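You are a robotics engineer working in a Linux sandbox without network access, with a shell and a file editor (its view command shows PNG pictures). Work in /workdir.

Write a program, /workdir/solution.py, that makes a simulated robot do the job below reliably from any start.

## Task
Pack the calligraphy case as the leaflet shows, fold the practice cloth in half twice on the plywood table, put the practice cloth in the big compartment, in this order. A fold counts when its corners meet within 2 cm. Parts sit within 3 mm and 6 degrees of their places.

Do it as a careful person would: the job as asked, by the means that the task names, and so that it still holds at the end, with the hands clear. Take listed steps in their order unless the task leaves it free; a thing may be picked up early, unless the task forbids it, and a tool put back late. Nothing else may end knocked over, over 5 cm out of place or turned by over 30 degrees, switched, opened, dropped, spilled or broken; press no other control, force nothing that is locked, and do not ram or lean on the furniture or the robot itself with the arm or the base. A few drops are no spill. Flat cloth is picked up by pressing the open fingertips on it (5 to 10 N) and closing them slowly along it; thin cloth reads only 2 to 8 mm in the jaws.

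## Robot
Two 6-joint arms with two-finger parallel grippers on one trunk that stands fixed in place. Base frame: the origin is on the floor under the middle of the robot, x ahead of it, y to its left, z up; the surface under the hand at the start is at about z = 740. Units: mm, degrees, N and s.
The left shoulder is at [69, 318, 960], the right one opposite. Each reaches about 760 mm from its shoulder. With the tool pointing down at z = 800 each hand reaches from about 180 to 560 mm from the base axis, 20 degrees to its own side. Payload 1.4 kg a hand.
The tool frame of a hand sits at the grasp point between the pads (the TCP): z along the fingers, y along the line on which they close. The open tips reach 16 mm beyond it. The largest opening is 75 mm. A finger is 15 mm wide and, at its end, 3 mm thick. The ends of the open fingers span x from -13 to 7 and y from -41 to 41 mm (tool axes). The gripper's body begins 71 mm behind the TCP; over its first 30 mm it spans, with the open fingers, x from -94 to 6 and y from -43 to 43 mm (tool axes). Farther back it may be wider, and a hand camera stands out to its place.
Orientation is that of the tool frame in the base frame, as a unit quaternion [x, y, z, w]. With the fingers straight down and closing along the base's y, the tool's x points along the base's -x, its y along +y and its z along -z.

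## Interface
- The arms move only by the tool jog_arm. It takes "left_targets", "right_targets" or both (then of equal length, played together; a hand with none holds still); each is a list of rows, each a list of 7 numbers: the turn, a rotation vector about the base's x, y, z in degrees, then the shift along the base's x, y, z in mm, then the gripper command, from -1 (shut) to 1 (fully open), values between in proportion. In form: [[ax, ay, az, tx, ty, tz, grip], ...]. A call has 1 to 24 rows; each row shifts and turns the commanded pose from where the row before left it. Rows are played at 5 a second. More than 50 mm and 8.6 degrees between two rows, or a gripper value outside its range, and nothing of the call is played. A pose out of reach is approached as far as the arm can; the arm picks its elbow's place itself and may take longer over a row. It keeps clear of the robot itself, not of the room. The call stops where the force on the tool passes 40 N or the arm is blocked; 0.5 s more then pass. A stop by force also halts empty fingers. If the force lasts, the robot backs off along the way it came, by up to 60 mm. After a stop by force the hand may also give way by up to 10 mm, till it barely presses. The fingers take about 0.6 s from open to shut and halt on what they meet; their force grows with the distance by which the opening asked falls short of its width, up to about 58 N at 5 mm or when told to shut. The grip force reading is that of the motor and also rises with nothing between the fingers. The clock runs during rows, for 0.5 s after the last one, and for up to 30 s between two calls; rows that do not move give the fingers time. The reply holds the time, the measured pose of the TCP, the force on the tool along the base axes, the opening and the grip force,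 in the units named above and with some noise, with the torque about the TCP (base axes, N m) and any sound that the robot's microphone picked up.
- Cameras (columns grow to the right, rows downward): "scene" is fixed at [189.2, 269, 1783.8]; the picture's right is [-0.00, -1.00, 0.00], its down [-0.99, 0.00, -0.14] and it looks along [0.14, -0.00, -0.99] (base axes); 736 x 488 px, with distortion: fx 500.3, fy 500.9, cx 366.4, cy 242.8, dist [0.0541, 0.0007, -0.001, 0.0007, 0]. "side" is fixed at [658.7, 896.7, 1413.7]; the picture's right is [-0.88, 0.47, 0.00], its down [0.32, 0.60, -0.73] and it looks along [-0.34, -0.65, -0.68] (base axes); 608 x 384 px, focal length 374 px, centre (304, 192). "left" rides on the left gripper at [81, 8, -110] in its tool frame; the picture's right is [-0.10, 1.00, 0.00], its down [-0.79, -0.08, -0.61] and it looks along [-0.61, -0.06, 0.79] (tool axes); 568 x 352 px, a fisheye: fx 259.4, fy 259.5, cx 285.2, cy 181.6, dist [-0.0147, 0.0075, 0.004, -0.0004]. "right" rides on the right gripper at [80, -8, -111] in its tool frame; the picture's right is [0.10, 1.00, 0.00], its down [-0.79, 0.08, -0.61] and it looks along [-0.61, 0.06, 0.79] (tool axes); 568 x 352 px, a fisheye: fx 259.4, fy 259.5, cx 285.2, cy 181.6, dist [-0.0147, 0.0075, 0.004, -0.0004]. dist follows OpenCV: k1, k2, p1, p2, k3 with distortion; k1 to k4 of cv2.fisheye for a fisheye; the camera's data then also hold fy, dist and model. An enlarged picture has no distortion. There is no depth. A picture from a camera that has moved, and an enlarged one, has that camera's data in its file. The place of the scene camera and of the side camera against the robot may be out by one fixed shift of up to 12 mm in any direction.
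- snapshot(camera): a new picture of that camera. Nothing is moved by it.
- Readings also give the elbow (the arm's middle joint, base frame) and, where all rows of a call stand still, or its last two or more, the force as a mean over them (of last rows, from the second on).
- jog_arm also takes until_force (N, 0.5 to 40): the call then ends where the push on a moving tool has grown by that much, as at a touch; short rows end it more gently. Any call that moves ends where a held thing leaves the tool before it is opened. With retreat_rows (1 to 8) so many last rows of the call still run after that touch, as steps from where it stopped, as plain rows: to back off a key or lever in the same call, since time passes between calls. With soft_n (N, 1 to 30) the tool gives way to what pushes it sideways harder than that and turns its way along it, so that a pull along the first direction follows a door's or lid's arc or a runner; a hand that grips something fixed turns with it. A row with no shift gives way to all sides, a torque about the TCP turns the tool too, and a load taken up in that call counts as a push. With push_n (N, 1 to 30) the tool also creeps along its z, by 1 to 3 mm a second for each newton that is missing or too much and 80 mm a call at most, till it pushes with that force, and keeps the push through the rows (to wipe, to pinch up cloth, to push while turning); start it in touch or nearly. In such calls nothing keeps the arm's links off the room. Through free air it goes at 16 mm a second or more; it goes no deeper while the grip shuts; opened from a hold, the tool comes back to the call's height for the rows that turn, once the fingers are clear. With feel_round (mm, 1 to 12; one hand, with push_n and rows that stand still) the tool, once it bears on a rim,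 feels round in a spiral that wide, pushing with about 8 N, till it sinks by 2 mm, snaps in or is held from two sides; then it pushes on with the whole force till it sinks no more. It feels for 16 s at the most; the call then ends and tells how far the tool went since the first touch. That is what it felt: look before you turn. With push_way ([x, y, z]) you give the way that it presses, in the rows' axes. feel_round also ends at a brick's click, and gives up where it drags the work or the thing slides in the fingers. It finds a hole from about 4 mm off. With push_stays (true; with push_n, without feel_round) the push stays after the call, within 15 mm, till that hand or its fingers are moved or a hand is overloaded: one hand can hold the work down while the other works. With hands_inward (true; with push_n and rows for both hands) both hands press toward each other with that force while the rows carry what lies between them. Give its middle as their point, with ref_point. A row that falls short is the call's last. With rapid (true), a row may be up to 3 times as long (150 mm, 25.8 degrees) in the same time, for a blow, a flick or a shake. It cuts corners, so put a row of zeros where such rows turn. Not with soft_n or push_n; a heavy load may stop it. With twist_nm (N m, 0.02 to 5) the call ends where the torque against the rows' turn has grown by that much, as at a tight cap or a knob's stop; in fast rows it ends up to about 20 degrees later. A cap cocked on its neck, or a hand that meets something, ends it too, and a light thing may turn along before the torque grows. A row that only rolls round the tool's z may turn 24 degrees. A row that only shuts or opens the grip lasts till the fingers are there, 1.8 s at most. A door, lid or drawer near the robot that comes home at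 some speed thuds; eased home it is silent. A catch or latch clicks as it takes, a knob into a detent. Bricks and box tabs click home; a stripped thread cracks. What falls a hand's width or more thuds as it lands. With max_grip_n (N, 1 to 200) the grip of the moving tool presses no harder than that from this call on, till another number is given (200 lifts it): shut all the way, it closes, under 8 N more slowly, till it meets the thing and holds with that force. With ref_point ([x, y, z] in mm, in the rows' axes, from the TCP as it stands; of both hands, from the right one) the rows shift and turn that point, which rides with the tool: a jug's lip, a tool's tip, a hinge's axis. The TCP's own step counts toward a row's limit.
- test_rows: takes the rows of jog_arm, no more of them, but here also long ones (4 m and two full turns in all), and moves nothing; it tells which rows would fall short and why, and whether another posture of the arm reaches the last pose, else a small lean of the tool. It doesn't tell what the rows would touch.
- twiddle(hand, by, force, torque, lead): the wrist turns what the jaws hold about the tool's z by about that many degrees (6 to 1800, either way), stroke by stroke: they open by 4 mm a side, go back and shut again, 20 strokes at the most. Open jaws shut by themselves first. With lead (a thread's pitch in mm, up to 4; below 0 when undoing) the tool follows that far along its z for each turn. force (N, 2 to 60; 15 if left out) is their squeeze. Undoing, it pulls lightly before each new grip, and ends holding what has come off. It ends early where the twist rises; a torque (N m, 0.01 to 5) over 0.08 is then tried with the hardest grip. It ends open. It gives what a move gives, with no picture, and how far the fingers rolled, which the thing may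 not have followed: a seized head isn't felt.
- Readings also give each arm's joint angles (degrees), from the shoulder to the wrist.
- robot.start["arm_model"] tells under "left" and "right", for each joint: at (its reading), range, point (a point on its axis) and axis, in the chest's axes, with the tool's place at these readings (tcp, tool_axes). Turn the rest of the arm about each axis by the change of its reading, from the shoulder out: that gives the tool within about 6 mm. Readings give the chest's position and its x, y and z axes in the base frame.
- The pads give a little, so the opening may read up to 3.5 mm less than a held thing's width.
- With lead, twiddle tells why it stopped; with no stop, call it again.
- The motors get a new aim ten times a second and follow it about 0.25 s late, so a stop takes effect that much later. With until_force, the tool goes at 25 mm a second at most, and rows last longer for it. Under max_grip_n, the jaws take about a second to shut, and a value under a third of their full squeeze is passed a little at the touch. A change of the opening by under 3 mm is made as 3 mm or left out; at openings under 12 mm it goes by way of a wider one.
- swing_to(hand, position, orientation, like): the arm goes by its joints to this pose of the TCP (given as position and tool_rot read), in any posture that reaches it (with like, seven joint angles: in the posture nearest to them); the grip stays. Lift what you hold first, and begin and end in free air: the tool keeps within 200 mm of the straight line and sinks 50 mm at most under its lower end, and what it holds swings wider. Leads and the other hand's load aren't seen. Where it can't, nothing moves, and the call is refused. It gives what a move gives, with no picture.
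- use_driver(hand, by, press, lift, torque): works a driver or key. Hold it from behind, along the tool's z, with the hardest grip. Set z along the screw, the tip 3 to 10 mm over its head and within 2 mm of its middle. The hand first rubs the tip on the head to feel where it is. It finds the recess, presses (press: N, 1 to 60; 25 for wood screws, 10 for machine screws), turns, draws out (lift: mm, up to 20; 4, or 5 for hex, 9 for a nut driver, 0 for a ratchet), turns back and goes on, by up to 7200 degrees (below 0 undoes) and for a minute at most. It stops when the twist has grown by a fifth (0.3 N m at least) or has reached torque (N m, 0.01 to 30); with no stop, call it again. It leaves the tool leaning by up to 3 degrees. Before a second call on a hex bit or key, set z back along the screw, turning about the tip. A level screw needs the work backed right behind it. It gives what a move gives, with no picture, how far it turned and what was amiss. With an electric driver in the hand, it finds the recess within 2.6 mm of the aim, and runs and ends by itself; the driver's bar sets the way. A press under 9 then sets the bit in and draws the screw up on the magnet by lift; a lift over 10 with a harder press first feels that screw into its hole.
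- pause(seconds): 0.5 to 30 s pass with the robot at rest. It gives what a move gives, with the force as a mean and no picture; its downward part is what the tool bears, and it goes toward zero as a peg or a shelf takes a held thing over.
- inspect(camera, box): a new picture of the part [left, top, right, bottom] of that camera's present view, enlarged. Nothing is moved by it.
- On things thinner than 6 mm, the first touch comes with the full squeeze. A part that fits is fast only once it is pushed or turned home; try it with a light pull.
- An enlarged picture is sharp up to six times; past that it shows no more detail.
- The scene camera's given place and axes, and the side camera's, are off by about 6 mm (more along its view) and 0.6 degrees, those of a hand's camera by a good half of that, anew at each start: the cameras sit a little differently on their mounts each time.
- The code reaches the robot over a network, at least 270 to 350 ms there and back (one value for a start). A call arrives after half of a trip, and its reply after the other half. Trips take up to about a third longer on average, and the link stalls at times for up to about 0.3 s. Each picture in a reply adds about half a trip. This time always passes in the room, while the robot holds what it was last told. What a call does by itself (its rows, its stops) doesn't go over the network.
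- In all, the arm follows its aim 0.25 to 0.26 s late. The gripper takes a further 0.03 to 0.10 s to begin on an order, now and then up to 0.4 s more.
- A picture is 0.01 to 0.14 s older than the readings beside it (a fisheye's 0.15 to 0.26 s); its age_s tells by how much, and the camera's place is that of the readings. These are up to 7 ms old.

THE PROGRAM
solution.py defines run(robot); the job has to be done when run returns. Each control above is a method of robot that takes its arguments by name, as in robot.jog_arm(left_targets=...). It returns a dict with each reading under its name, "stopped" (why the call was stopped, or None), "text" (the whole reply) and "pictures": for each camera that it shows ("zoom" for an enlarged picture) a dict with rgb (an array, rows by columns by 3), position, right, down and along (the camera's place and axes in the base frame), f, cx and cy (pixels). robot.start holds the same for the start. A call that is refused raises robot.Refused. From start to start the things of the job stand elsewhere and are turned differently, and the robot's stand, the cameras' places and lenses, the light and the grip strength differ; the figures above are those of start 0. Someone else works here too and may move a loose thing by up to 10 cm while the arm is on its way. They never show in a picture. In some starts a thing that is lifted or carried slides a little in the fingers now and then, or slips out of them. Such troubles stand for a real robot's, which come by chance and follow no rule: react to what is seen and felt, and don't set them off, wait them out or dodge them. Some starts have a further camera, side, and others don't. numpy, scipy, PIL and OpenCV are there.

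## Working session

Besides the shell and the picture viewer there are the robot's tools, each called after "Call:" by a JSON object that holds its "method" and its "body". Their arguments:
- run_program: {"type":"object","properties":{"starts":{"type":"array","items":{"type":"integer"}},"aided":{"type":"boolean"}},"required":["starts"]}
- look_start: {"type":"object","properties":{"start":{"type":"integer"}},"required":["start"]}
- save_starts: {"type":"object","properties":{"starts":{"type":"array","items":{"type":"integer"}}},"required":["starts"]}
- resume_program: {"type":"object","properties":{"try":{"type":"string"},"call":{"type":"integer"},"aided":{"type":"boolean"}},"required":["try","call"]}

Start 0 reads:
time_s: 0.0
left_position: [182.7, 631.4, 960.1]
left_tool_rot: [-0.008, 1.0, 0.006, -0.001]
left_contact_force: [0.7, -0.2, 1.3]
left_ft_torque: [0.01, 0.04, 0.02]
left_finger_gap: 75.0
left_gripper_force: 0.1
left_joint angles: [-63.2, 21.6, 0.0, 83.4, 74.5, 90.4, -62.3]
left_elbow: [112.9, 404.1, 1206.0]
right_position: [270.0, 10.4, 959.9]
right_tool_rot: [-0.01, 1.0, 0.003, 0.0]
right_contact_force: [-0.3, 0.6, 0.6]
right_ft_torque: [0.0, -0.02, 0.03]
right_finger_gap: 75.0
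right_gripper_force: 0.0
right_joint angles: [50.7, 29.1, 0.0, 72.4, 78.2, 89.8, 49.6]
right_elbow: [154.0, -185.0, 1190.8]
chest position: [-0.1, 0.1, 960.0]
chest axes: [[1.0, 0.0, 0.0], [0.0, 1.0, 0.0], [0.0, 0.0, 1.0]]
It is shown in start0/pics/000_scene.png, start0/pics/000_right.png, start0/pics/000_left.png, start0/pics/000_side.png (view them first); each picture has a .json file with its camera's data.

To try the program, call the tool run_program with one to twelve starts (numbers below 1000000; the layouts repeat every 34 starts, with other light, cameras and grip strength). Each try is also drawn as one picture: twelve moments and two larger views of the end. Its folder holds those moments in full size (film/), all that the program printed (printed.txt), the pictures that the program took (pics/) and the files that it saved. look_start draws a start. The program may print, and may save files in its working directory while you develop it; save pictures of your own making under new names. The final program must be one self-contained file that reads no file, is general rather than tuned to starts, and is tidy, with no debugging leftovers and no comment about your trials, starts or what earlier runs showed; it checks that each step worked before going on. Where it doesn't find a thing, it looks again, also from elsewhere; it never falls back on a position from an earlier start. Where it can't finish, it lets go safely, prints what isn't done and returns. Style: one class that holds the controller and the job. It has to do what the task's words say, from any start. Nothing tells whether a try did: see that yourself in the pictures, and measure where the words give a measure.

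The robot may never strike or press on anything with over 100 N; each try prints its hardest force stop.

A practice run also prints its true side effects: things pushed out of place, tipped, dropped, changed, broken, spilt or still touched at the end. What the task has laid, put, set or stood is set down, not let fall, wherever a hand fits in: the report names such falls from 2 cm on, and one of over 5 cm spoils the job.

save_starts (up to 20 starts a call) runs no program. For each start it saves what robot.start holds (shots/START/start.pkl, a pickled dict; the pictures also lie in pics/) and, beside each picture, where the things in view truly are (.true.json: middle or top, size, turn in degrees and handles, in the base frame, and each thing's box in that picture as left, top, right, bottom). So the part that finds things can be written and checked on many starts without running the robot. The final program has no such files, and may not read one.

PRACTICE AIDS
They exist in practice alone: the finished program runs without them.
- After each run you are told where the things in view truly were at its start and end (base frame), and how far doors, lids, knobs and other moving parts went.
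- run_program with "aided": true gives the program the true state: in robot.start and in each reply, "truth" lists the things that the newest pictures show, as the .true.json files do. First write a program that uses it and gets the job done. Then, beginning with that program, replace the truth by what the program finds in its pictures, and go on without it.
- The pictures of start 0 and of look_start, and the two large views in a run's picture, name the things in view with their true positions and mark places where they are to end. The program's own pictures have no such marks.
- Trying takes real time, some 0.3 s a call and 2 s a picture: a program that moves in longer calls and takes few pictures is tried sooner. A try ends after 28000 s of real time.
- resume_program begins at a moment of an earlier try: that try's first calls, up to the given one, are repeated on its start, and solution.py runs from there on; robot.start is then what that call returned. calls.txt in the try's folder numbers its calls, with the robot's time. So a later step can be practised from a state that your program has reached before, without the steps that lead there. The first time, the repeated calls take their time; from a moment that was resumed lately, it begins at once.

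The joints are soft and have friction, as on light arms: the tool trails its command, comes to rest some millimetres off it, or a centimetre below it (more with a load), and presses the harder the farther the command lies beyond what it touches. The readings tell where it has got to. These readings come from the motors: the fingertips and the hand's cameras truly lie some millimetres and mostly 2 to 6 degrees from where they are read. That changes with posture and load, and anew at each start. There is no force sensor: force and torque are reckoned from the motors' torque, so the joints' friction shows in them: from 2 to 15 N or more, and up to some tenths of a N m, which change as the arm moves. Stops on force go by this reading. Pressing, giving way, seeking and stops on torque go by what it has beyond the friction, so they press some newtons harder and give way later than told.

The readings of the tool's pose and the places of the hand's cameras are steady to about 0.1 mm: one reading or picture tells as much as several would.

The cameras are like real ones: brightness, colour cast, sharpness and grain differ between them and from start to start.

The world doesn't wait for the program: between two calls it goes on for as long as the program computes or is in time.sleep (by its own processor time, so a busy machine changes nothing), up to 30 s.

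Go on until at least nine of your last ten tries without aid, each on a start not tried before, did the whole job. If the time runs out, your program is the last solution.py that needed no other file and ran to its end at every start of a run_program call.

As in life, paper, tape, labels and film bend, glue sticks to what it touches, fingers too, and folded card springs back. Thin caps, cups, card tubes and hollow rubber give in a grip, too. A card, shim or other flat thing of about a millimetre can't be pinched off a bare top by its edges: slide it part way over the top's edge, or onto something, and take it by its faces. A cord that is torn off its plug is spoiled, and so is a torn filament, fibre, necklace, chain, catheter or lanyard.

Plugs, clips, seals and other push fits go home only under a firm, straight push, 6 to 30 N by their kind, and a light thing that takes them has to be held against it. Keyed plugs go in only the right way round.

```bash
cd /workdir; ls -laR . | head -50; nproc; free -g; python3 -c "import cv2, numpy, scipy; print(cv2.__version__, numpy.__version__, scipy.__version__)"
```

```text
.:
total 16
drwxr-xr-x  4 agent agent 4096 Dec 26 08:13 .
drwxr-xr-x 22 root  root  4096 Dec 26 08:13 ..
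drwxr-xr-x  2 agent agent 4096 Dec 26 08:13 pics
drwxr-xr-x  3 agent agent 4096 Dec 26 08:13 start0

./pics:
total 8
drwxr-xr-x 2 agent agent 4096 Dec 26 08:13 .
drwxr-xr-x 4 agent agent 4096 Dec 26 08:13 ..

./start0:
total 12
drwxr-xr-x 3 agent agent 4096 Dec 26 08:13 .
drwxr-xr-x 4 agent agent 4096 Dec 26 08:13 ..
drwxr-xr-x 2 agent agent 4096 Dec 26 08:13 pics

./start0/pics:
total 1492
drwxr-xr-x 2 agent agent   4096 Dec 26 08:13 .
drwxr-xr-x 3 agent agent   4096 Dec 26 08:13 ..
-rw-r--r-- 1 agent agent    272 Jan  1  1970 000_left.json
-rw-r--r-- 1 agent agent 305993 Jan  1  1970 000_left.png
-rw-r--r-- 1 agent agent    269 Jan  1  1970 000_right.json
-rw-r--r-- 1 agent agent 275427 Jan  1  1970 000_right.png
-rw-r--r-- 1 agent agent    271 Jan  1  1970 000_scene.json
-rw-r--r-- 1 agent agent 533794 Jan  1  1970 000_scene.png
-rw-r--r-- 1 agent agent    192 Jan  1  1970 000_side.json
-rw-r--r-- 1 agent agent 380828 Jan  1  1970 000_side.png
2
               total        used        free      shared  buff/cache   available
Mem:               3           0           3           0           0           3
Swap:              0           0           0
4.12.0 2.3.5 1.16.1
```

View /workdir/start0/pics/000_scene.png

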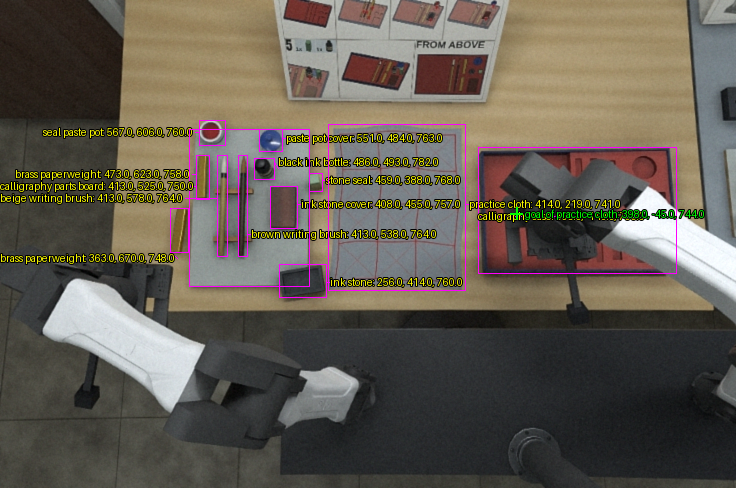

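View /workdir/start0/pics/000_right.png

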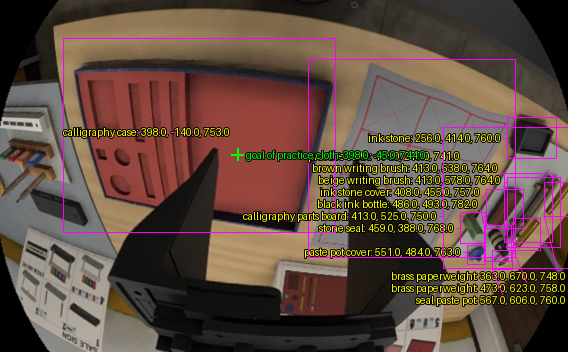

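View /workdir/start0/pics/000_left.png

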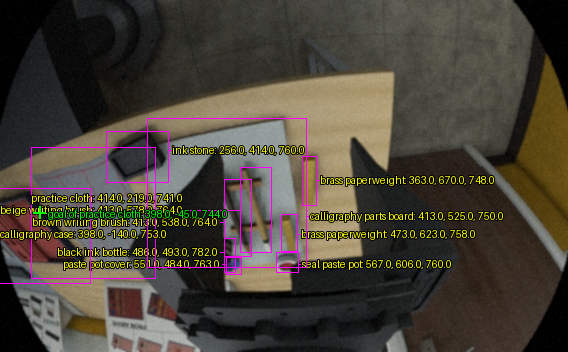

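View /workdir/start0/pics/000_side.png

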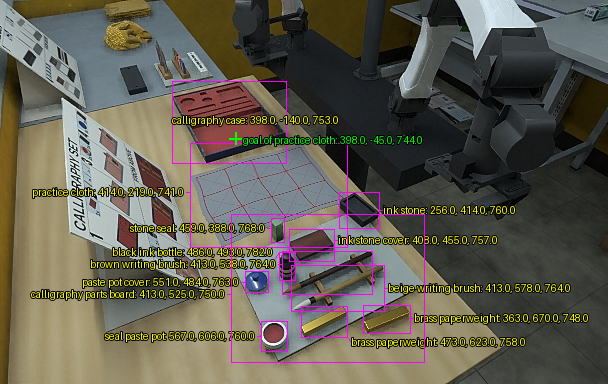

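Call:
{"method": "save_starts", "body": {"starts": [0,1,2,3,4,5,6,7,8,9,10,11,12,13,14,15,16]}}

```text
shots/0: start.pkl, pics/000_scene.true.json, pics/000_right.true.json, pics/000_left.true.json, pics/000_side.true.json
shots/1: start.pkl, pics/000_scene.true.json, pics/000_right.true.json, pics/000_left.true.json, pics/000_side.true.json
shots/2: start.pkl, pics/000_scene.true.json, pics/000_right.true.json, pics/000_left.true.json, pics/000_side.true.json
shots/3: start.pkl, pics/000_scene.true.json, pics/000_right.true.json, pics/000_left.true.json, pics/000_side.true.json
shots/4: start.pkl, pics/000_scene.true.json, pics/000_right.true.json, pics/000_left.true.json, pics/000_side.true.json
shots/5: start.pkl, pics/000_scene.true.json, pics/000_right.true.json, pics/000_left.true.json, pics/000_side.true.json
shots/6: start.pkl, pics/000_scene.true.json, pics/000_right.true.json, pics/000_left.true.json, pics/000_side.true.json
shots/7: start.pkl, pics/000_scene.true.json, pics/000_right.true.json, pics/000_left.true.json, pics/000_side.true.json
shots/8: start.pkl, pics/000_scene.true.json, pics/000_right.true.json, pics/000_left.true.json, pics/000_side.true.json
shots/9: start.pkl, pics/000_scene.true.json, pics/000_right.true.json, pics/000_left.true.json, pics/000_side.true.json
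shots/10: start.pkl, pics/000_scene.true.json, pics/000_right.true.json, pics/000_left.true.json, pics/000_side.true.json
shots/11: start.pkl, pics/000_scene.true.json, pics/000_right.true.json, pics/000_left.true.json, pics/000_side.true.json
shots/12: start.pkl, pics/000_scene.true.json, pics/000_right.true.json, pics/000_left.true.json, pics/000_side.true.json
shots/13: start.pkl, pics/000_scene.true.json, pics/000_right.true.json, pics/000_left.true.json, pics/000_side.true.json
shots/14: start.pkl, pics/000_scene.true.json, pics/000_right.true.json, pics/000_left.true.json, pics/000_side.true.json
shots/15: start.pkl, pics/000_scene.true.json, pics/000_right.true.json, pics/000_left.true.json, pics/000_side.true.json
shots/16: start.pkl, pics/000_scene.true.json, pics/000_right.true.json, pics/000_left.true.json, pics/000_side.true.json
```

```bash
cd /workdir; cat start0/pics/*.json; ls -R shots | head -40; ls pics | head -30
```

```text
{"position": [100.4, 638.3, 1070.6], "right": [0.0834, 0.9964, 0.0114], "down": [0.7889, -0.073, 0.6102], "along": [0.6089, -0.0419, -0.7921], "f": 259.4, "cx": 285.2, "cy": 181.6, "fy": 259.5, "dist": [-0.0147, 0.0075, 0.004, -0.0004], "model": "fisheye", "age_s": 0.187}{"position": [189.2, 0.6, 1070.2], "right": [-0.1157, 0.9933, 0.0055], "down": [0.7859, 0.0881, 0.612], "along": [0.6074, 0.0751, -0.7909], "f": 259.4, "cx": 285.2, "cy": 181.6, "fy": 259.5, "dist": [-0.0147, 0.0075, 0.004, -0.0004], "model": "fisheye", "age_s": 0.233}{"position": [189.2, 269.0, 1783.8], "right": [-0.0043, -1.0, 0.0], "down": [-0.9904, 0.0043, -0.1381], "along": [0.1381, -0.0006, -0.9904], "f": 500.3, "cx": 366.4, "cy": 242.8, "fy": 500.9, "dist": [0.0541, 0.0007, -0.001, 0.0007, 0], "model": "radial", "age_s": 0.103}{"position": [658.7, 896.7, 1413.7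], "right": [-0.882, 0.4713, 0.0], "down": [0.321, 0.6008, -0.7321], "along": [-0.345, -0.6457, -0.6812], "f": 374.4, "cx": 304.0, "cy": 192.0, "age_s": 0.11}shots:
0
1
10
11
12
13
14
15
16
2
3
4
5
6
7
8
9

shots/0:
pics
start.pkl

shots/0/pics:
000_left.json
000_left.png
000_left.true.json
000_right.json
000_right.png
000_right.true.json
000_scene.json
000_scene.png
000_scene.true.json
000_side.json
000_side.png
000_side.true.json

shots/1:
pics
start.pkl
```

Call:
{"method": "save_starts", "body": {"starts": [17,18,19,20,21,22,23,24,25,26,27,28,29,30,31,32,33]}}

```text
shots/17: start.pkl, pics/000_scene.true.json, pics/000_right.true.json, pics/000_left.true.json, pics/000_side.true.json
shots/18: start.pkl, pics/000_scene.true.json, pics/000_right.true.json, pics/000_left.true.json, pics/000_side.true.json
shots/19: start.pkl, pics/000_scene.true.json, pics/000_right.true.json, pics/000_left.true.json, pics/000_side.true.json
shots/20: start.pkl, pics/000_scene.true.json, pics/000_right.true.json, pics/000_left.true.json, pics/000_side.true.json
shots/21: start.pkl, pics/000_scene.true.json, pics/000_right.true.json, pics/000_left.true.json, pics/000_side.true.json
shots/22: start.pkl, pics/000_scene.true.json, pics/000_right.true.json, pics/000_left.true.json, pics/000_side.true.json
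shots/23: start.pkl, pics/000_scene.true.json, pics/000_right.true.json, pics/000_left.true.json, pics/000_side.true.json
shots/24: start.pkl, pics/000_scene.true.json, pics/000_right.true.json, pics/000_left.true.json, pics/000_side.true.json
shots/25: start.pkl, pics/000_scene.true.json, pics/000_right.true.json, pics/000_left.true.json, pics/000_side.true.json
shots/26: start.pkl, pics/000_scene.true.json, pics/000_right.true.json, pics/000_left.true.json, pics/000_side.true.json
shots/27: start.pkl, pics/000_scene.true.json, pics/000_right.true.json, pics/000_left.true.json, pics/000_side.true.json
shots/28: start.pkl, pics/000_scene.true.json, pics/000_right.true.json, pics/000_left.true.json, pics/000_side.true.json
shots/29: start.pkl, pics/000_scene.true.json, pics/000_right.true.json, pics/000_left.true.json, pics/000_side.true.json
shots/30: start.pkl, pics/000_scene.true.json, pics/000_right.true.json, pics/000_left.true.json, pics/000_side.true.json
shots/31: start.pkl, pics/000_scene.true.json, pics/000_right.true.json, pics/000_left.true.json, pics/000_side.true.json
shots/32: start.pkl, pics/000_scene.true.json, pics/000_right.true.json, pics/000_left.true.json, pics/000_side.true.json
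shots/33: start.pkl, pics/000_scene.true.json, pics/000_right.true.json, pics/000_left.true.json, pics/000_side.true.json
```

```bash
cd /workdir; cat shots/0/pics/000_scene.true.json; python3 -c "
import pickle
d=pickle.load(open('shots/0/start.pkl','rb'))
for k,v in d.items():
    if k=='pictures':
        for c,p in v.items(): print(c,{a:(b if a!='rgb' else b.shape) for a,b in p.items()})
    else: print(k,repr(v))
"
```

```text
{"time_s": 0.0, "things": [{"name": "beige writing brush", "centre": [413.0, 578.0, 764.0], "size": [12.0, 12.0, 210.0], "yaw": -90.0, "tilt": 90, "foot_top_z": [757.0, 771.0], "box": [217, 155, 227, 256]}, {"name": "brass paperweight", "centre": [363.0, 670.0, 748.0], "size": [16.0, 90.0, 18.0], "yaw": 84.0, "tilt": 90, "foot_top_z": [740.0, 756.0], "box": [170, 208, 188, 252]}, {"name": "brown writing brush", "centre": [413.0, 538.0, 764.0], "size": [12.0, 12.0, 210.0], "yaw": -90.0, "tilt": 90, "foot_top_z": [757.0, 771.0], "box": [238, 155, 247, 256]}, {"name": "brass paperweight", "centre": [473.0, 623.0, 758.0], "size": [16.0, 90.0, 18.0], "yaw": -90.0, "tilt": 0, "foot_top_z": [749.0, 767.0], "box": [196, 155, 209, 199]}, {"name": "ink stone", "centre": [256.0, 414.0, 760.0], "size": [52.0, 85.0, 22.0], "yaw": 9.0, "tilt": 0, "foot_top_z": [749.0, 771.0], "box": [279, 264, 326, 297]}, {"name": "black ink bottle", "centre": [486.0, 493.0, 782.0], "size": [32.0, 32.0, 66.0], "yaw": -90.0, "tilt": 0, "foot_top_z": [749.0, 815.0], "box": [254, 158, 274, 179]}, {"name": "stone seal", "centre": [459.0, 388.0, 768.0], "size": [20.0, 20.0, 56.0], "yaw": 10.0, "tilt": 0, "foot_top_z": [740.0, 796.0], "box": [309, 173, 322, 191]}, {"name": "seal paste pot", "centre": [567.0, 606.0, 760.0], "size": [46.0, 46.0, 22.0], "yaw": 93.0, "tilt": 0, "foot_top_z":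 [749.0, 771.0], "box": [199, 120, 225, 145]}, {"name": "ink stone cover", "centre": [408.0, 455.0, 757.0], "size": [52.0, 85.0, 17.0], "yaw": -90.0, "tilt": 0, "foot_top_z": [749.0, 766.0], "box": [270, 186, 297, 228]}, {"name": "paste pot cover", "centre": [551.0, 484.0, 763.0], "size": [46.0, 46.0, 29.0], "yaw": -132.0, "tilt": 0, "foot_top_z": [749.0, 778.0], "box": [259, 129, 282, 151]}, {"name": "practice cloth", "centre": [414.0, 219.0, 741.0], "corners": [[240.0, 364.0, 741.0], [237.0, 90.0, 741.0], [580.0, 82.0, 741.0], [583.0, 355.0, 741.0]], "top_z": 743.0, "own_corners": [[240.0, 364.0, 741.0], [237.0, 90.0, 741.0], [580.0, 82.0, 741.0], [583.0, 355.0, 741.0]], "lies_open": 1.0, "box": [328, 124, 465, 290]}, {"name": "plywood table", "top": [598.0, 205.0, 740.0], "size": [1200.0, 790.0], "yaw": 90.0}, {"name": "big compartment", "top": [398.0, -45.0, 744.0], "size": [174.0, 238.0], "yaw": -90.0}, {"name": "calligraphy case", "centre": [398.0, -140.0, 753.0], "size": [376.0, 250.0, 26.0], "yaw": -90.0, "tilt": 0, "foot_top_z": [740.0, 766.0], "box": [478, 147, 676, 273]}, {"name": "calligraphy parts board", "centre": [413.0, 525.0, 750.0], "size": [240.0, 330.0, 21.0], "yaw": -90.0, "tilt": 0, "foot_top_z": [740.0, 761.0], "box": [189, 129, 309, 286]}]}stopped None
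text 'time_s: 0.0\nleft_position: [182.7, 631.4, 960.1]\nleft_tool_rot: [-0.008, 1.0, 0.006, -0.001]\nleft_contact_force: [0.7, -0.2, 1.3]\nleft_ft_torque: [0.01, 0.04, 0.02]\nleft_finger_gap: 75.0\nleft_gripper_force: 0.1\nleft_joint angles: [-63.2, 21.6, 0.0, 83.4, 74.5, 90.4, -62.3]\nleft_elbow: [112.9, 404.1, 1206.0]\nright_position: [270.0, 10.4, 959.9]\nright_tool_rot: [-0.01, 1.0, 0.003, 0.0]\nright_contact_force: [-0.3, 0.6, 0.6]\nright_ft_torque: [0.0, -0.02, 0.03]\nright_finger_gap: 75.0\nright_gripper_force: 0.0\nright_joint angles: [50.7, 29.1, 0.0, 72.4, 78.2, 89.8, 49.6]\nright_elbow: [154.0, -185.0, 1190.8]\nchest position: [-0.1, 0.1, 960.0]\nchest axes: [[1.0, 0.0, 0.0], [0.0, 1.0, 0.0], [0.0, 0.0, 1.0]]'
time_s 0.0
left_position [182.7, 631.4, 960.1]
left_tool_rot [-0.008, 1.0, 0.006, -0.001]
left_contact_force [0.7, -0.2, 1.3]
left_ft_torque [0.01, 0.04, 0.02]
left_finger_gap 75.0
left_gripper_force 0.1
left_joint angles [-63.2, 21.6, 0.0, 83.4, 74.5, 90.4, -62.3]
left_elbow [112.9, 404.1, 1206.0]
right_position [270.0, 10.4, 959.9]
right_tool_rot [-0.01, 1.0, 0.003, 0.0]
right_contact_force [-0.3, 0.6, 0.6]
right_ft_torque [0.0, -0.02, 0.03]
right_finger_gap 75.0
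right_gripper_force 0.0
right_joint angles [50.7, 29.1, 0.0, 72.4, 78.2, 89.8, 49.6]
right_elbow [154.0, -185.0, 1190.8]
chest position [-0.1, 0.1, 960.0]
chest axes [[1.0, 0.0, 0.0], [0.0, 1.0, 0.0], [0.0, 0.0, 1.0]]
scene {'position': array([ 189.2,  269. , 1783.8]), 'right': array([-0.0043, -1.    ,  0.    ]), 'down': array([-0.9904,  0.0043, -0.1381]), 'along': array([ 1.381e-01, -6.000e-04, -9.904e-01]), 'f': 500.3, 'cx': 366.4, 'cy': 242.8, 'fy': 500.9, 'dist': array([ 0.0541,  0.0007, -0.001 ,  0.0007,  0.    ]), 'model': 'radial', 'age_s': 0.103, 'rgb': (488, 736, 3)}
right {'position': array([1.8920e+02, 6.0000e-01, 1.0702e+03]), 'right': array([-0.1157,  0.9933,  0.0055]), 'down': array([0.7859, 0.0881, 0.612 ]), 'along': array([ 0.6074,  0.0751, -0.7909]), 'f': 259.4, 'cx': 285.2, 'cy': 181.6, 'fy': 259.5, 'dist': array([-0.0147,  0.0075,  0.004 , -0.0004]), 'model': 'fisheye', 'age_s': 0.233, 'rgb': (352, 568, 3)}
left {'position': array([ 100.4,  638.3, 1070.6]), 'right': array([0.0834, 0.9964, 0.0114]), 'down': array([ 0.7889, -0.073 ,  0.6102]), 'along': array([ 0.6089, -0.0419, -0.7921]), 'f': 259.4, 'cx': 285.2, 'cy': 181.6, 'fy': 259.5, 'dist': array([-0.0147,  0.0075,  0.004 , -0.0004]), 'model': 'fisheye', 'age_s': 0.187, 'rgb': (352, 568, 3)}
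side {'position': array([ 658.7,  896.7, 1413.7]), 'right': array([-0.882 ,  0.4713,  0.    ]), 'down': array([ 0.321 ,  0.6008, -0.7321]), 'along': array([-0.345 , -0.6457, -0.6812]), 'f': 374.4, 'cx': 304.0, 'cy': 192.0, 'age_s': 0.11, 'rgb': (384, 608, 3)}
arm_model {'left': {'at': [-63.18, 21.56, 0.0, 83.39, 74.48, 90.36, -62.33], 'range': [[-148.0, 173.0], [-88.0, 118.0], [0.0, 0.0], [2.0, 175.0], [-88.0, 88.0], [2.0, 178.0], [-118.0, 118.0]], 'point': [[60.0, 300.0, -40.9], [69.0, 317.8, 0.0], [69.0, 317.8, 0.0], [112.8, 404.4, 245.5], [226.6, 629.5, 240.3], [244.7, 665.4, 166.7], [226.9, 630.6, 131.0]], 'axis': [[0.0, 0.0, -1.0], [-0.8924, 0.4512, 0.0], [0.0, 0.0, 0.0], [-0.8924, 0.4512, 0.0], [-0.8924, 0.4512, 0.0], [0.4511, 0.8924, 0.0099], [0.0012, -0.0117, 0.9999]], 'slides': [False, False, False, False, False, False, False], 'tcp': [182.7, 631.4, 0.1], 'tool_axes': [[-0.9999, -0.0149, 0.001], [-0.0149, 0.9998, 0.0117], [-0.0012, 0.0117, -0.9999]]}, 'right': {'at': [50.7, 29.14, 0.0, 72.43, 78.18, 89.78, 49.62], 'range': [[-148.0, 173.0], [-88.0, 118.0], [0.0, 0.0], [2.0, 175.0], [-88.0, 88.0], [2.0, 178.0], [-118.0, 118.0]], 'point': [[60.0, -300.0, -40.9], [72.6, -284.5, 0.0], [72.6, -284.5, 0.0], [154.1, -185.0, 230.6], [313.7, 10.0, 240.3], [338.9, 40.8, 166.4], [313.9, 10.5, 131.0]], 'axis': [[0.0, 0.0, 1.0], [-0.7739, 0.6333, 0.0], [0.0, 0.0, 0.0], [-0.7739, 0.6333, 0.0], [-0.7739, 0.6333, 0.0], [-0.6333, -0.7739, -0.0044], [-0.0002, 0.0059, -1.0]], 'slides': [False, False, False, False, False, False, False], 'tcp': [269.9, 10.4, 0.0], 'tool_axes': [[-0.9998, -0.019, 0.0001], [-0.019, 0.9998, 0.0059], [-0.0002, 0.0059, -1.0]]}}
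```

```bash
cd /workdir; mkdir -p dev view; cat > dev/mont.py <<'E'
import cv2, numpy as np, sys
def mont(paths, cols, out, scale=1.0, labels=None):
    ims=[cv2.imread(p) if isinstance(p,str) else p for p in paths]
    h=max(i.shape[0] for i in ims); w=max(i.shape[1] for i in ims)
    rows=(len(ims)+cols-1)//cols
    M=np.zeros((rows*h,cols*w,3),np.uint8)
    for k,i in enumerate(ims):
        r,c=divmod(k,cols); M[r*h:r*h+i.shape[0],c*w:c*w+i.shape[1]]=i
        if labels: cv2.putText(M,str(labels[k]),(c*w+5,r*h+20),0,0.7,(0,255,255),2)
    if scale!=1: M=cv2.resize(M,None,fx=scale,fy=scale,interpolation=cv2.INTER_AREA if scale<1 else cv2.INTER_CUBIC)
    cv2.imwrite(out,M)
E
python3 -c "
import sys; sys.path.insert(0,'dev')
from mont import *
for a in range(0,34,6):
    ks=list(range(a,min(34,a+6)))
    mont([f'shots/{k}/pics/000_scene.png' for k in ks],2,f'view/sc{a}.png',labels=ks)
"
```

```text
(no output)
```

View /workdir/view/sc0.png

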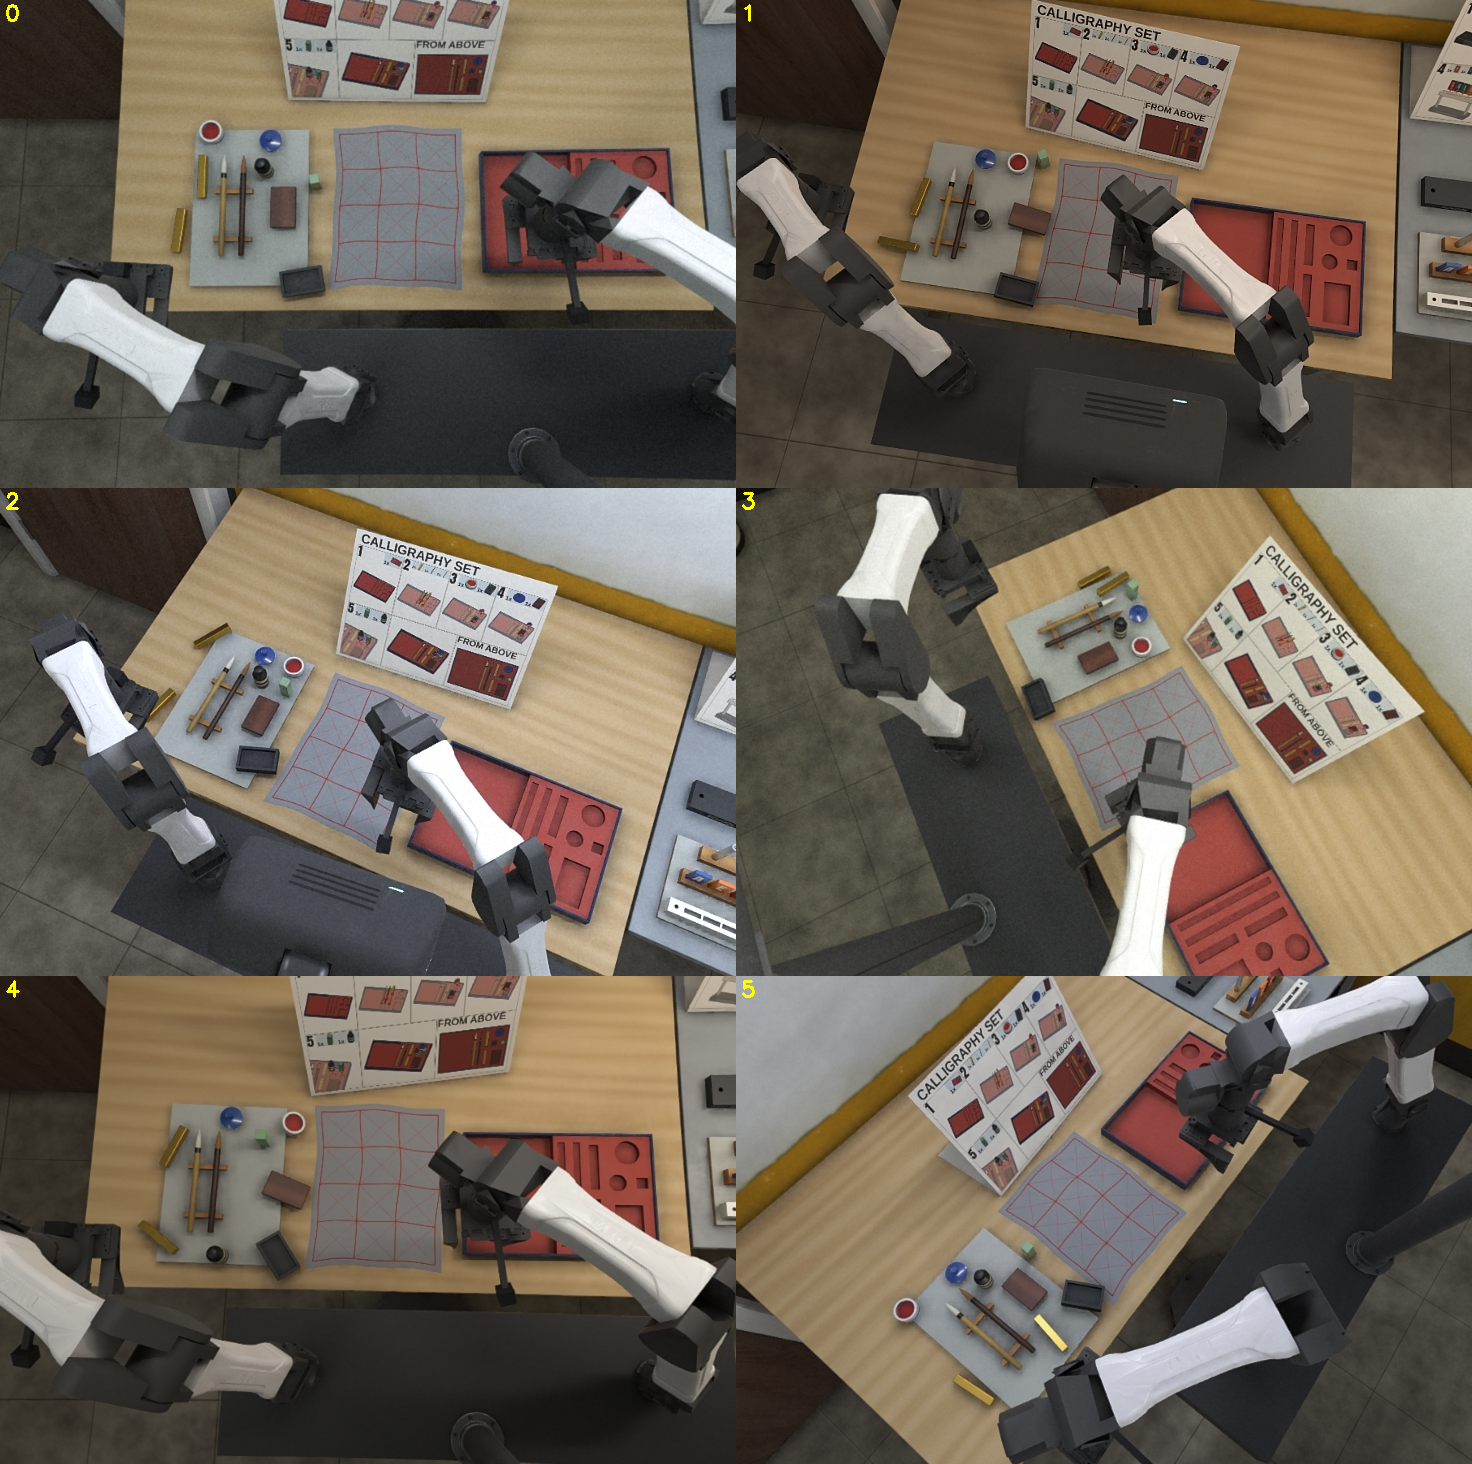

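```bash
cd /workdir; cat > dev/truth.py <<'E'
import json, glob, pickle, numpy as np
def truth(k):
    out=[]
    for c in ['scene','side','left','right']:
        try: t=json.load(open(f'/workdir/shots/{k}/pics/000_{c}.true.json'))['things']
        except FileNotFoundError: continue
        for x in t:
            key=(x['name'],tuple(x.get('centre',x.get('top'))))
            if key not in [(y['name'],tuple(y.get('centre',y.get('top')))) for y in out]: out.append(x)
    return out
def start(k): return pickle.load(open(f'/workdir/shots/{k}/start.pkl','rb'))
E
python3 -c "
import sys; sys.path.insert(0,'dev')
from truth import *
from collections import defaultdict
D=defaultdict(list)
for k in range(34):
    for x in truth(k): D[x['name']].append((k,x))
for n,l in D.items():
    print(n,len(l), set(tuple(x.get('size',[])) for k,x in l), set(x.get('tilt') for k,x in l), set(tuple(x.get('foot_top_z',[])) for k,x in l))
    c=np.array([x.get('centre',x.get('top')) for k,x in l]); print('   ',c.min(0),c.max(0))
for k in range(34):
    s=start(k); T={x['name']:x for x in truth(k)}
    p=s['pictures']['scene']
    print(k,list(s['pictures'].keys())[3:],p['position'],p['f'],p['rgb'].shape[:2],'case',T['calligraphy case']['centre'],T['calligraphy case']['yaw'],'board',T['calligraphy parts board']['centre'][:2],T['calligraphy parts board']['yaw'],'cl',T['practice cloth']['centre'][:2])
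"
```

```text
beige writing brush 34 {(12.0, 12.0, 210.0)} {90} {(757.0, 771.0)}
    [363. 428. 764.] [513. 628. 764.]
brass paperweight 68 {(16.0, 90.0, 18.0)} {0, 7, 8, 9, 10, 11, 12, 13, 14, 15, 16, 17, 18, 90} {(740.0, 770.0), (739.0, 772.0), (740.0, 773.0), (740.0, 776.0), (739.0, 771.0), (740.0, 772.0), (740.0, 756.0), (739.0, 774.0), (740.0, 769.0), (740.0, 775.0), (739.0, 775.0), (739.0, 773.0), (740.0, 768.0), (740.0, 758.0), (740.0, 771.0), (740.0, 774.0), (749.0, 767.0)}
    [191. 365. 748.] [601. 716. 758.]
brown writing brush 34 {(12.0, 12.0, 210.0)} {90} {(757.0, 771.0)}
    [363. 388. 764.] [513. 588. 764.]
ink stone 34 {(52.0, 85.0, 22.0)} {0, 7, 8, 11, 12, 15, 17} {(741.0, 775.0), (740.0, 779.0), (740.0, 776.0), (740.0, 772.0), (741.0, 774.0), (740.0, 778.0), (749.0, 771.0), (740.0, 780.0)}
    [203. 242. 756.] [376. 499. 760.]
black ink bottle 34 {(32.0, 32.0, 66.0)} {0, 90} {(734.0, 778.0), (749.0, 815.0), (737.0, 775.0), (733.0, 778.0), (740.0, 806.0)}
    [203. 340. 756.] [586. 694. 782.]
stone seal 34 {(20.0, 20.0, 56.0)} {0, 89, 90} {(741.0, 762.0), (740.0, 760.0), (749.0, 805.0), (740.0, 796.0)}
    [179. 237. 750.] [628. 612. 777.]
seal paste pot 34 {(46.0, 46.0, 22.0)} {0, 14, 15, 16, 18, 20, 21, 25} {(737.0, 776.0), (737.0, 775.0), (738.0, 774.0), (738.0, 780.0), (739.0, 774.0), (738.0, 777.0), (736.0, 777.0), (738.0, 773.0), (739.0, 773.0), (738.0, 776.0), (749.0, 771.0), (738.0, 775.0)}
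    [389. 291. 756.] [693. 636. 760.]
ink stone cover 34 {(52.0, 85.0, 17.0)} {0, 11, 12, 14, 17, 23} {(749.0, 766.0), (738.0, 774.0), (737.0, 772.0), (738.0, 773.0), (737.0, 770.0), (738.0, 775.0), (737.0, 773.0)}
    [344. 244. 754.] [618. 564. 757.]
paste pot cover 34 {(46.0, 46.0, 29.0)} {0, 3} {(740.0, 771.0), (740.0, 769.0), (749.0, 778.0)}
    [209. 367. 754.] [648. 664. 763.]
practice cloth 34 {()} {None} {()}
    [364.  69. 741.] [514. 270. 741.]
plywood table 34 {(1200.0, 790.0)} {None} {()}
    [548.  55. 740.] [698. 255. 740.]
big compartment 34 {(174.0, 238.0)} {None} {()}
    [ 348. -195.  744.] [498.   5. 744.]
calligraphy case 34 {(376.0, 250.0, 26.0)} {0} {(740.0, 766.0)}
    [ 348. -290.  753.] [498. -90. 753.]
calligraphy parts board 34 {(240.0, 330.0, 21.0)} {0} {(740.0, 761.0)}
    [363. 375. 750.] [513. 575. 750.]
calligraphy leaflet 12 {(420.0, 193.0, 265.0)} {0} {(740.0, 1005.0)}
    [622. -44. 873.] [681. 151. 873.]
0 ['side'] [ 189.2  269.  1783.8] 500.3 (488, 736) case [398.0, -140.0, 753.0] -90.0 board [413.0, 525.0] -90.0 cl [414.0, 219.0]
1 ['side'] [ -10.8   14.9 2106.9] 649.9 (488, 736) case [398.0, -290.0, 753.0] -90.0 board [413.0, 375.0] -90.0 cl [414.0, 69.0]
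2 ['side'] [ -58.9  -53.6 2061.8] 649.9 (488, 736) case [398.0, -190.0, 753.0] -90.0 board [413.0, 475.0] -90.0 cl [414.0, 169.0]
3 ['side'] [ 214.9  -22.3 1786.9] 465.3 (488, 736) case [398.0, -190.0, 753.0] -90.0 board [413.0, 475.0] -90.0 cl [414.0, 170.0]
4 ['side'] [ 174.2  181.6 1785.8] 514.2 (488, 736) case [398.0, -190.0, 753.0] -90.0 board [411.0, 485.0] -91.0 cl [414.0, 169.0]
5 ['side'] [ 186.7  538.6 1745.3] 469.4 (488, 736) case [448.0, -140.0, 753.0] -90.0 board [463.0, 525.0] -90.0 cl [464.0, 219.0]
6 ['side'] [ 178.5   20.8 1778.3] 555.3 (488, 736) case [348.0, -190.0, 753.0] -90.0 board [363.0, 475.0] -90.0 cl [364.0, 169.0]
7 ['side'] [ 331.3   41.2 1755.8] 401.4 (488, 736) case [348.0, -90.0, 753.0] -90.0 board [363.0, 575.0] -90.0 cl [365.0, 269.0]
8 ['side'] [ 178.8  137.9 1797.9] 542.9 (488, 736) case [398.0, -190.0, 753.0] -90.0 board [415.0, 459.0] -90.0 cl [414.0, 170.0]
9 ['side'] [ 101.1  -42.7 1789.4] 649.9 (488, 736) case [348.0, -290.0, 753.0] -90.0 board [363.0, 375.0] -90.0 cl [364.0, 69.0]
10 ['side'] [ 285.7  -95.4 1748.2] 490.4 (488, 736) case [448.0, -190.0, 753.0] -90.0 board [463.0, 475.0] -90.0 cl [464.0, 169.0]
11 ['side'] [ 190.8 -191.8 1736.8] 490.3 (488, 736) case [348.0, -240.0, 753.0] -90.0 board [363.0, 425.0] -90.0 cl [364.0, 120.0]
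12 ['side'] [  45.5   -5.7 2080.7] 649.9 (488, 736) case [448.0, -190.0, 753.0] -90.0 board [463.0, 475.0] -90.0 cl [464.0, 170.0]
13 ['side'] [ 144.9  178.7 1813.3] 649.9 (488, 736) case [398.0, -140.0, 753.0] -90.0 board [410.0, 515.0] -91.0 cl [414.0, 219.0]
14 ['side'] [ 506.   623.8 2064.6] 591.1 (488, 736) case [398.0, -190.0, 753.0] -90.0 board [405.0, 483.0] -88.0 cl [414.0, 169.0]
15 ['side'] [ 164.6  203.1 1795.5] 604.8 (488, 736) case [398.0, -140.0, 753.0] -90.0 board [413.0, 525.0] -90.0 cl [414.0, 219.0]
16 ['side'] [ 265.5 -117.  1728.2] 456.9 (488, 736) case [498.0, -190.0, 753.0] -90.0 board [513.0, 475.0] -90.0 cl [514.0, 169.0]
17 ['side'] [ 136.8  -79.7 1760.3] 476.7 (488, 736) case [348.0, -240.0, 753.0] -90.0 board [363.0, 425.0] -90.0 cl [364.0, 119.0]
18 ['side'] [  86.4  -85.4 1768.2] 649.9 (488, 736) case [348.0, -290.0, 753.0] -90.0 board [363.0, 375.0] -90.0 cl [365.0, 70.0]
19 ['side'] [ 414.9   63.4 1776.9] 419.0 (488, 736) case [348.0, -190.0, 753.0] -90.0 board [363.0, 475.0] -90.0 cl [364.0, 169.0]
20 ['side'] [ 458.3  -16.6 1782.3] 463.9 (488, 736) case [398.0, -190.0, 753.0] -90.0 board [413.0, 475.0] -90.0 cl [415.0, 170.0]
21 ['side'] [ 268.1   82.2 1839.6] 399.7 (488, 736) case [398.0, -240.0, 753.0] -90.0 board [413.0, 425.0] -90.0 cl [414.0, 119.0]
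22 ['side'] [ 113.9   90.8 1745.7] 537.3 (488, 736) case [348.0, -140.0, 753.0] -90.0 board [363.0, 525.0] -90.0 cl [364.0, 219.0]
23 ['side'] [ 141.4 -146.7 1761.2] 490.0 (488, 736) case [348.0, -240.0, 753.0] -90.0 board [363.0, 425.0] -90.0 cl [364.0, 119.0]
24 ['side'] [ 241.8  485.7 1752.4] 427.9 (488, 736) case [448.0, -190.0, 753.0] -90.0 board [463.0, 475.0] -90.0 cl [464.0, 169.0]
25 ['side'] [ 154.2  -15.9 1780.7] 649.9 (488, 736) case [348.0, -240.0, 753.0] -90.0 board [363.0, 425.0] -90.0 cl [364.0, 119.0]
26 ['side'] [ 375.7   45.5 1797.2] 398.2 (488, 736) case [398.0, -190.0, 753.0] -90.0 board [415.0, 469.0] -89.0 cl [415.0, 169.0]
27 ['side'] [ 544.1   77.5 1777.9] 442.4 (488, 736) case [398.0, -190.0, 753.0] -90.0 board [413.0, 475.0] -90.0 cl [414.0, 169.0]
28 ['side'] [ 694.5  137.5 2092.5] 649.9 (488, 736) case [348.0, -240.0, 753.0] -90.0 board [363.0, 425.0] -90.0 cl [364.0, 119.0]
29 ['side'] [ 203.5  213.9 1795.3] 504.1 (488, 736) case [398.0, -90.0, 753.0] -90.0 board [413.0, 575.0] -90.0 cl [414.0, 270.0]
30 ['side'] [ 145.9   26.9 1756.8] 488.8 (488, 736) case [398.0, -140.0, 753.0] -90.0 board [413.0, 525.0] -90.0 cl [414.0, 219.0]
31 ['side'] [  93.4   39.7 1774.3] 524.6 (488, 736) case [448.0, -140.0, 753.0] -90.0 board [463.0, 525.0] -90.0 cl [464.0, 219.0]
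32 ['side'] [ 239.8  207.1 1801.9] 649.9 (488, 736) case [448.0, -240.0, 753.0] -90.0 board [463.0, 425.0] -90.0 cl [464.0, 119.0]
33 ['side'] [ 178.5  -52.  1764.8] 607.7 (488, 736) case [398.0, -190.0, 753.0] -90.0 board [413.0, 475.0] -90.0 cl [414.0, 169.0]
```

```bash
cd /workdir; python3 -c "
import sys; sys.path.insert(0,'dev')
from truth import *
for k in range(34):
    T=truth(k); b=[x for x in T if x['name']=='calligraphy parts board'][0]
    s=''
    for n in ['brass paperweight','ink stone','ink stone cover','seal paste pot','paste pot cover','black ink bottle','stone seal']:
        for x in T:
            if x['name']==n: s+=' %s(%d,%d y%d t%d)'%(''.join(w[0] for w in n.split()),x['centre'][0],x['centre'][1],x['yaw'],x['tilt'])
    print(k,s)
"
cat > solution.py <<'E'
import numpy as np, cv2
def run(robot):
    p=robot.start['pictures']['scene']
    r=robot.jog_arm(right_targets=[[0,0,0,0,-40,0,1]]*10)
    print(r['text']); print(r.keys(), r['pictures'].keys())
    for box in ([370,0,500,86],[280,0,410,86],[280,60,410,146],[370,80,500,166],[440,190,640,340],[530,190,640,270],[530,260,640,340]):
        r=robot.inspect(camera='scene',box=box)
        print(r['text'], r.keys())
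        print({k:(v if k!='rgb' else v.shape) for k,v in r['pictures']['zoom'].items()})
E
```

```text
0  bp(363,670 y84 t90) bp(473,623 y-90 t0) is(256,414 y9 t0) isc(408,455 y-90 t0) spp(567,606 y93 t0) ppc(551,484 y-132 t0) bib(486,493 y-90 t0) ss(459,388 y10 t0)
1  bp(324,514 y175 t8) bp(436,490 y83 t0) is(263,242 y175 t8) isc(423,244 y174 t11) spp(546,291 y-90 t0) ppc(548,367 y-90 t0) bib(401,340 y24 t0) ss(563,237 y34 t0)
2  bp(342,627 y76 t0) bp(545,603 y53 t14) is(312,361 y-161 t0) isc(408,405 y-90 t0) spp(546,391 y-90 t0) ppc(548,467 y-90 t0) bib(486,443 y-90 t0) ss(486,380 y-90 t0)
3  bp(498,610 y-85 t0) bp(529,567 y-81 t0) is(238,375 y-5 t15) isc(408,405 y-90 t0) spp(512,383 y121 t0) ppc(548,467 y-90 t0) bib(486,443 y-90 t0) ss(558,520 y13 t0)
4  bp(296,603 y-38 t0) bp(482,586 y-114 t0) is(264,365 y124 t12) isc(396,356 y160 t11) spp(536,347 y97 t15) ppc(546,474 y-91 t0) bib(262,481 y2 t0) ss(497,403 y-180 t0)
5  bp(356,490 y-99 t0) bp(406,665 y97 t0) is(352,390 y119 t8) isc(458,455 y-90 t0) spp(620,636 y-7 t0) ppc(598,517 y-90 t0) bib(536,493 y-90 t0) ss(505,387 y-3 t0)
6  bp(224,601 y-43 t13) bp(423,573 y-90 t0) is(253,356 y-143 t0) isc(356,345 y-14 t11) spp(546,477 y-45 t14) ppc(209,494 y67 t0) bib(436,443 y-90 t0) ss(514,538 y-41 t0)
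7  bp(305,709 y-52 t12) bp(456,691 y75 t0) is(218,499 y-15 t0) isc(358,505 y-90 t0) spp(496,491 y-90 t0) ppc(498,567 y-90 t0) bib(436,543 y-90 t0) ss(288,439 y-169 t0)
8  bp(309,628 y-150 t0) bp(468,607 y84 t90) is(241,368 y178 t17) isc(409,389 y-90 t0) spp(561,360 y-113 t0) ppc(257,462 y-46 t0) bib(488,426 y-90 t0) ss(300,383 y105 t0)
9  bp(225,402 y-7 t0) bp(457,497 y-165 t12) is(220,279 y148 t0) isc(358,305 y-90 t0) spp(539,435 y-144 t18) ppc(339,525 y172 t0) bib(436,343 y-90 t0) ss(519,240 y-171 t0)
10  bp(320,609 y8 t9) bp(534,600 y150 t12) is(349,336 y113 t8) isc(458,405 y-90 t0) spp(611,379 y104 t0) ppc(598,467 y-90 t0) bib(536,443 y-90 t0) ss(605,569 y85 t0)
11  bp(209,555 y-90 t0) bp(378,521 y-107 t0) is(203,289 y152 t7) isc(446,309 y139 t0) spp(515,505 y-171 t0) ppc(498,417 y-90 t0) bib(436,393 y-90 t0) ss(183,487 y157 t0)
12  bp(395,599 y48 t15) bp(601,556 y10 t0) is(358,334 y4 t7) isc(484,347 y151 t12) spp(596,391 y-90 t0) ppc(598,467 y-90 t0) bib(491,622 y-82 t0) ss(413,337 y77 t0)
13  bp(252,634 y-110 t0) bp(453,649 y-2 t9) is(297,446 y-91 t0) isc(404,445 y-91 t0) spp(564,438 y-158 t0) ppc(545,504 y-91 t0) bib(522,686 y1 t90) ss(288,383 y176 t0)
14  bp(342,579 y-88 t0) bp(457,614 y-116 t16) is(249,338 y-24 t7) isc(373,357 y-3 t14) spp(532,358 y-96 t20) ppc(540,479 y-88 t0) bib(400,455 y76 t0) ss(470,337 y6 t0)
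15  bp(363,654 y5 t10) bp(400,647 y-1 t12) is(283,415 y43 t0) isc(408,455 y-90 t0) spp(554,386 y71 t14) ppc(509,467 y70 t0) bib(259,604 y-31 t0) ss(620,612 y29 t90)
16  bp(356,496 y-40 t0) bp(408,620 y-112 t0) is(376,390 y126 t0) isc(508,405 y-90 t0) spp(693,542 y167 t15) ppc(648,467 y-90 t0) bib(586,443 y-90 t0) ss(543,298 y-91 t89)
17  bp(217,557 y1 t9) bp(444,543 y-52 t0) is(251,355 y-90 t0) isc(358,355 y-90 t0) spp(505,297 y97 t21) ppc(498,417 y-90 t0) bib(436,393 y-90 t0) ss(583,363 y-168 t90)
18  bp(262,500 y-55 t16) bp(420,515 y174 t8) is(229,269 y-145 t0) isc(363,244 y18 t11) spp(496,291 y-90 t0) ppc(498,367 y-90 t0) bib(436,343 y-90 t0) ss(479,240 y138 t0)
19  bp(279,604 y65 t18) bp(503,548 y-18 t0) is(251,405 y-90 t0) isc(351,362 y-173 t0) spp(496,391 y-90 t0) ppc(498,467 y-90 t0) bib(424,587 y-30 t0) ss(179,469 y-3 t0)
20  bp(324,448 y-93 t0) bp(374,621 y77 t0) is(243,370 y-175 t17) isc(354,341 y-87 t17) spp(506,365 y44 t0) ppc(548,467 y-90 t0) bib(408,438 y70 t0) ss(595,574 y87 t0)
21  bp(328,520 y-99 t0) bp(405,375 y111 t0) is(262,331 y161 t0) isc(584,551 y39 t23) spp(556,294 y100 t18) ppc(548,417 y-90 t0) bib(474,574 y26 t0) ss(486,330 y-90 t0)
22  bp(222,593 y173 t0) bp(359,638 y101 t0) is(246,383 y-94 t11) isc(358,455 y-90 t0) spp(496,441 y-90 t0) ppc(498,517 y-90 t0) bib(436,493 y-90 t0) ss(262,448 y-174 t0)
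23  bp(191,517 y136 t13) bp(210,365 y-89 t0) is(225,296 y-88 t17) isc(358,355 y-90 t0) spp(511,308 y140 t0) ppc(498,417 y-90 t0) bib(499,563 y-73 t0) ss(349,285 y-166 t0)
24  bp(591,588 y128 t0) bp(496,617 y-33 t8) is(330,365 y-156 t0) isc(458,405 y-90 t0) spp(612,358 y84 t0) ppc(598,467 y-90 t0) bib(325,623 y15 t0) ss(542,356 y-123 t0)
25  bp(253,574 y-173 t7) bp(334,544 y12 t0) is(275,303 y-2 t12) isc(344,308 y179 t0) spp(496,341 y-90 t0) ppc(498,417 y-90 t0) bib(226,400 y179 t0) ss(402,290 y-78 t0)
26  bp(375,421 y-93 t0) bp(462,600 y-112 t17) is(265,350 y177 t0) isc(590,564 y-159 t14) spp(389,334 y-41 t16) ppc(550,462 y-89 t0) bib(203,536 y-89 t90) ss(483,394 y126 t0)
27  bp(301,617 y60 t11) bp(427,614 y-99 t0) is(269,385 y180 t0) isc(398,382 y161 t0) spp(546,391 y-90 t0) ppc(548,467 y-90 t0) bib(514,624 y153 t0) ss(322,402 y-134 t0)
28  bp(225,569 y58 t10) bp(401,564 y-30 t9) is(218,324 y-111 t0) isc(535,493 y-102 t12) spp(455,315 y109 t0) ppc(498,417 y-90 t0) bib(332,604 y176 t90) ss(352,288 y156 t0)
29  bp(364,713 y-128 t11) bp(462,716 y145 t9) is(267,437 y136 t7) isc(408,505 y-90 t0) spp(537,440 y-174 t15) ppc(252,596 y-164 t0) bib(486,543 y-90 t0) ss(464,438 y179 t0)
30  bp(470,673 y78 t0) bp(473,623 y-90 t0) is(271,439 y135 t0) isc(408,455 y-90 t0) spp(512,391 y-98 t16) ppc(268,664 y-90 t3) bib(486,493 y-90 t0) ss(572,531 y-93 t0)
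31  bp(453,642 y39 t0) bp(345,668 y84 t0) is(289,487 y0 t17) isc(618,428 y1 t0) spp(633,602 y-9 t25) ppc(598,517 y-90 t0) bib(551,694 y-2 t90) ss(495,407 y136 t0)
32  bp(357,561 y61 t13) bp(519,565 y103 t0) is(323,328 y-77 t0) isc(499,317 y27 t0) spp(610,354 y-99 t0) ppc(598,417 y-90 t0) bib(417,373 y-105 t0) ss(421,245 y49 t90)
33  bp(265,436 y-58 t0) bp(405,613 y84 t0) is(283,341 y12 t8) isc(408,405 y-90 t0) spp(593,584 y157 t16) ppc(548,467 y-90 t0) bib(265,532 y-39 t0) ss(628,529 y137 t90)
```

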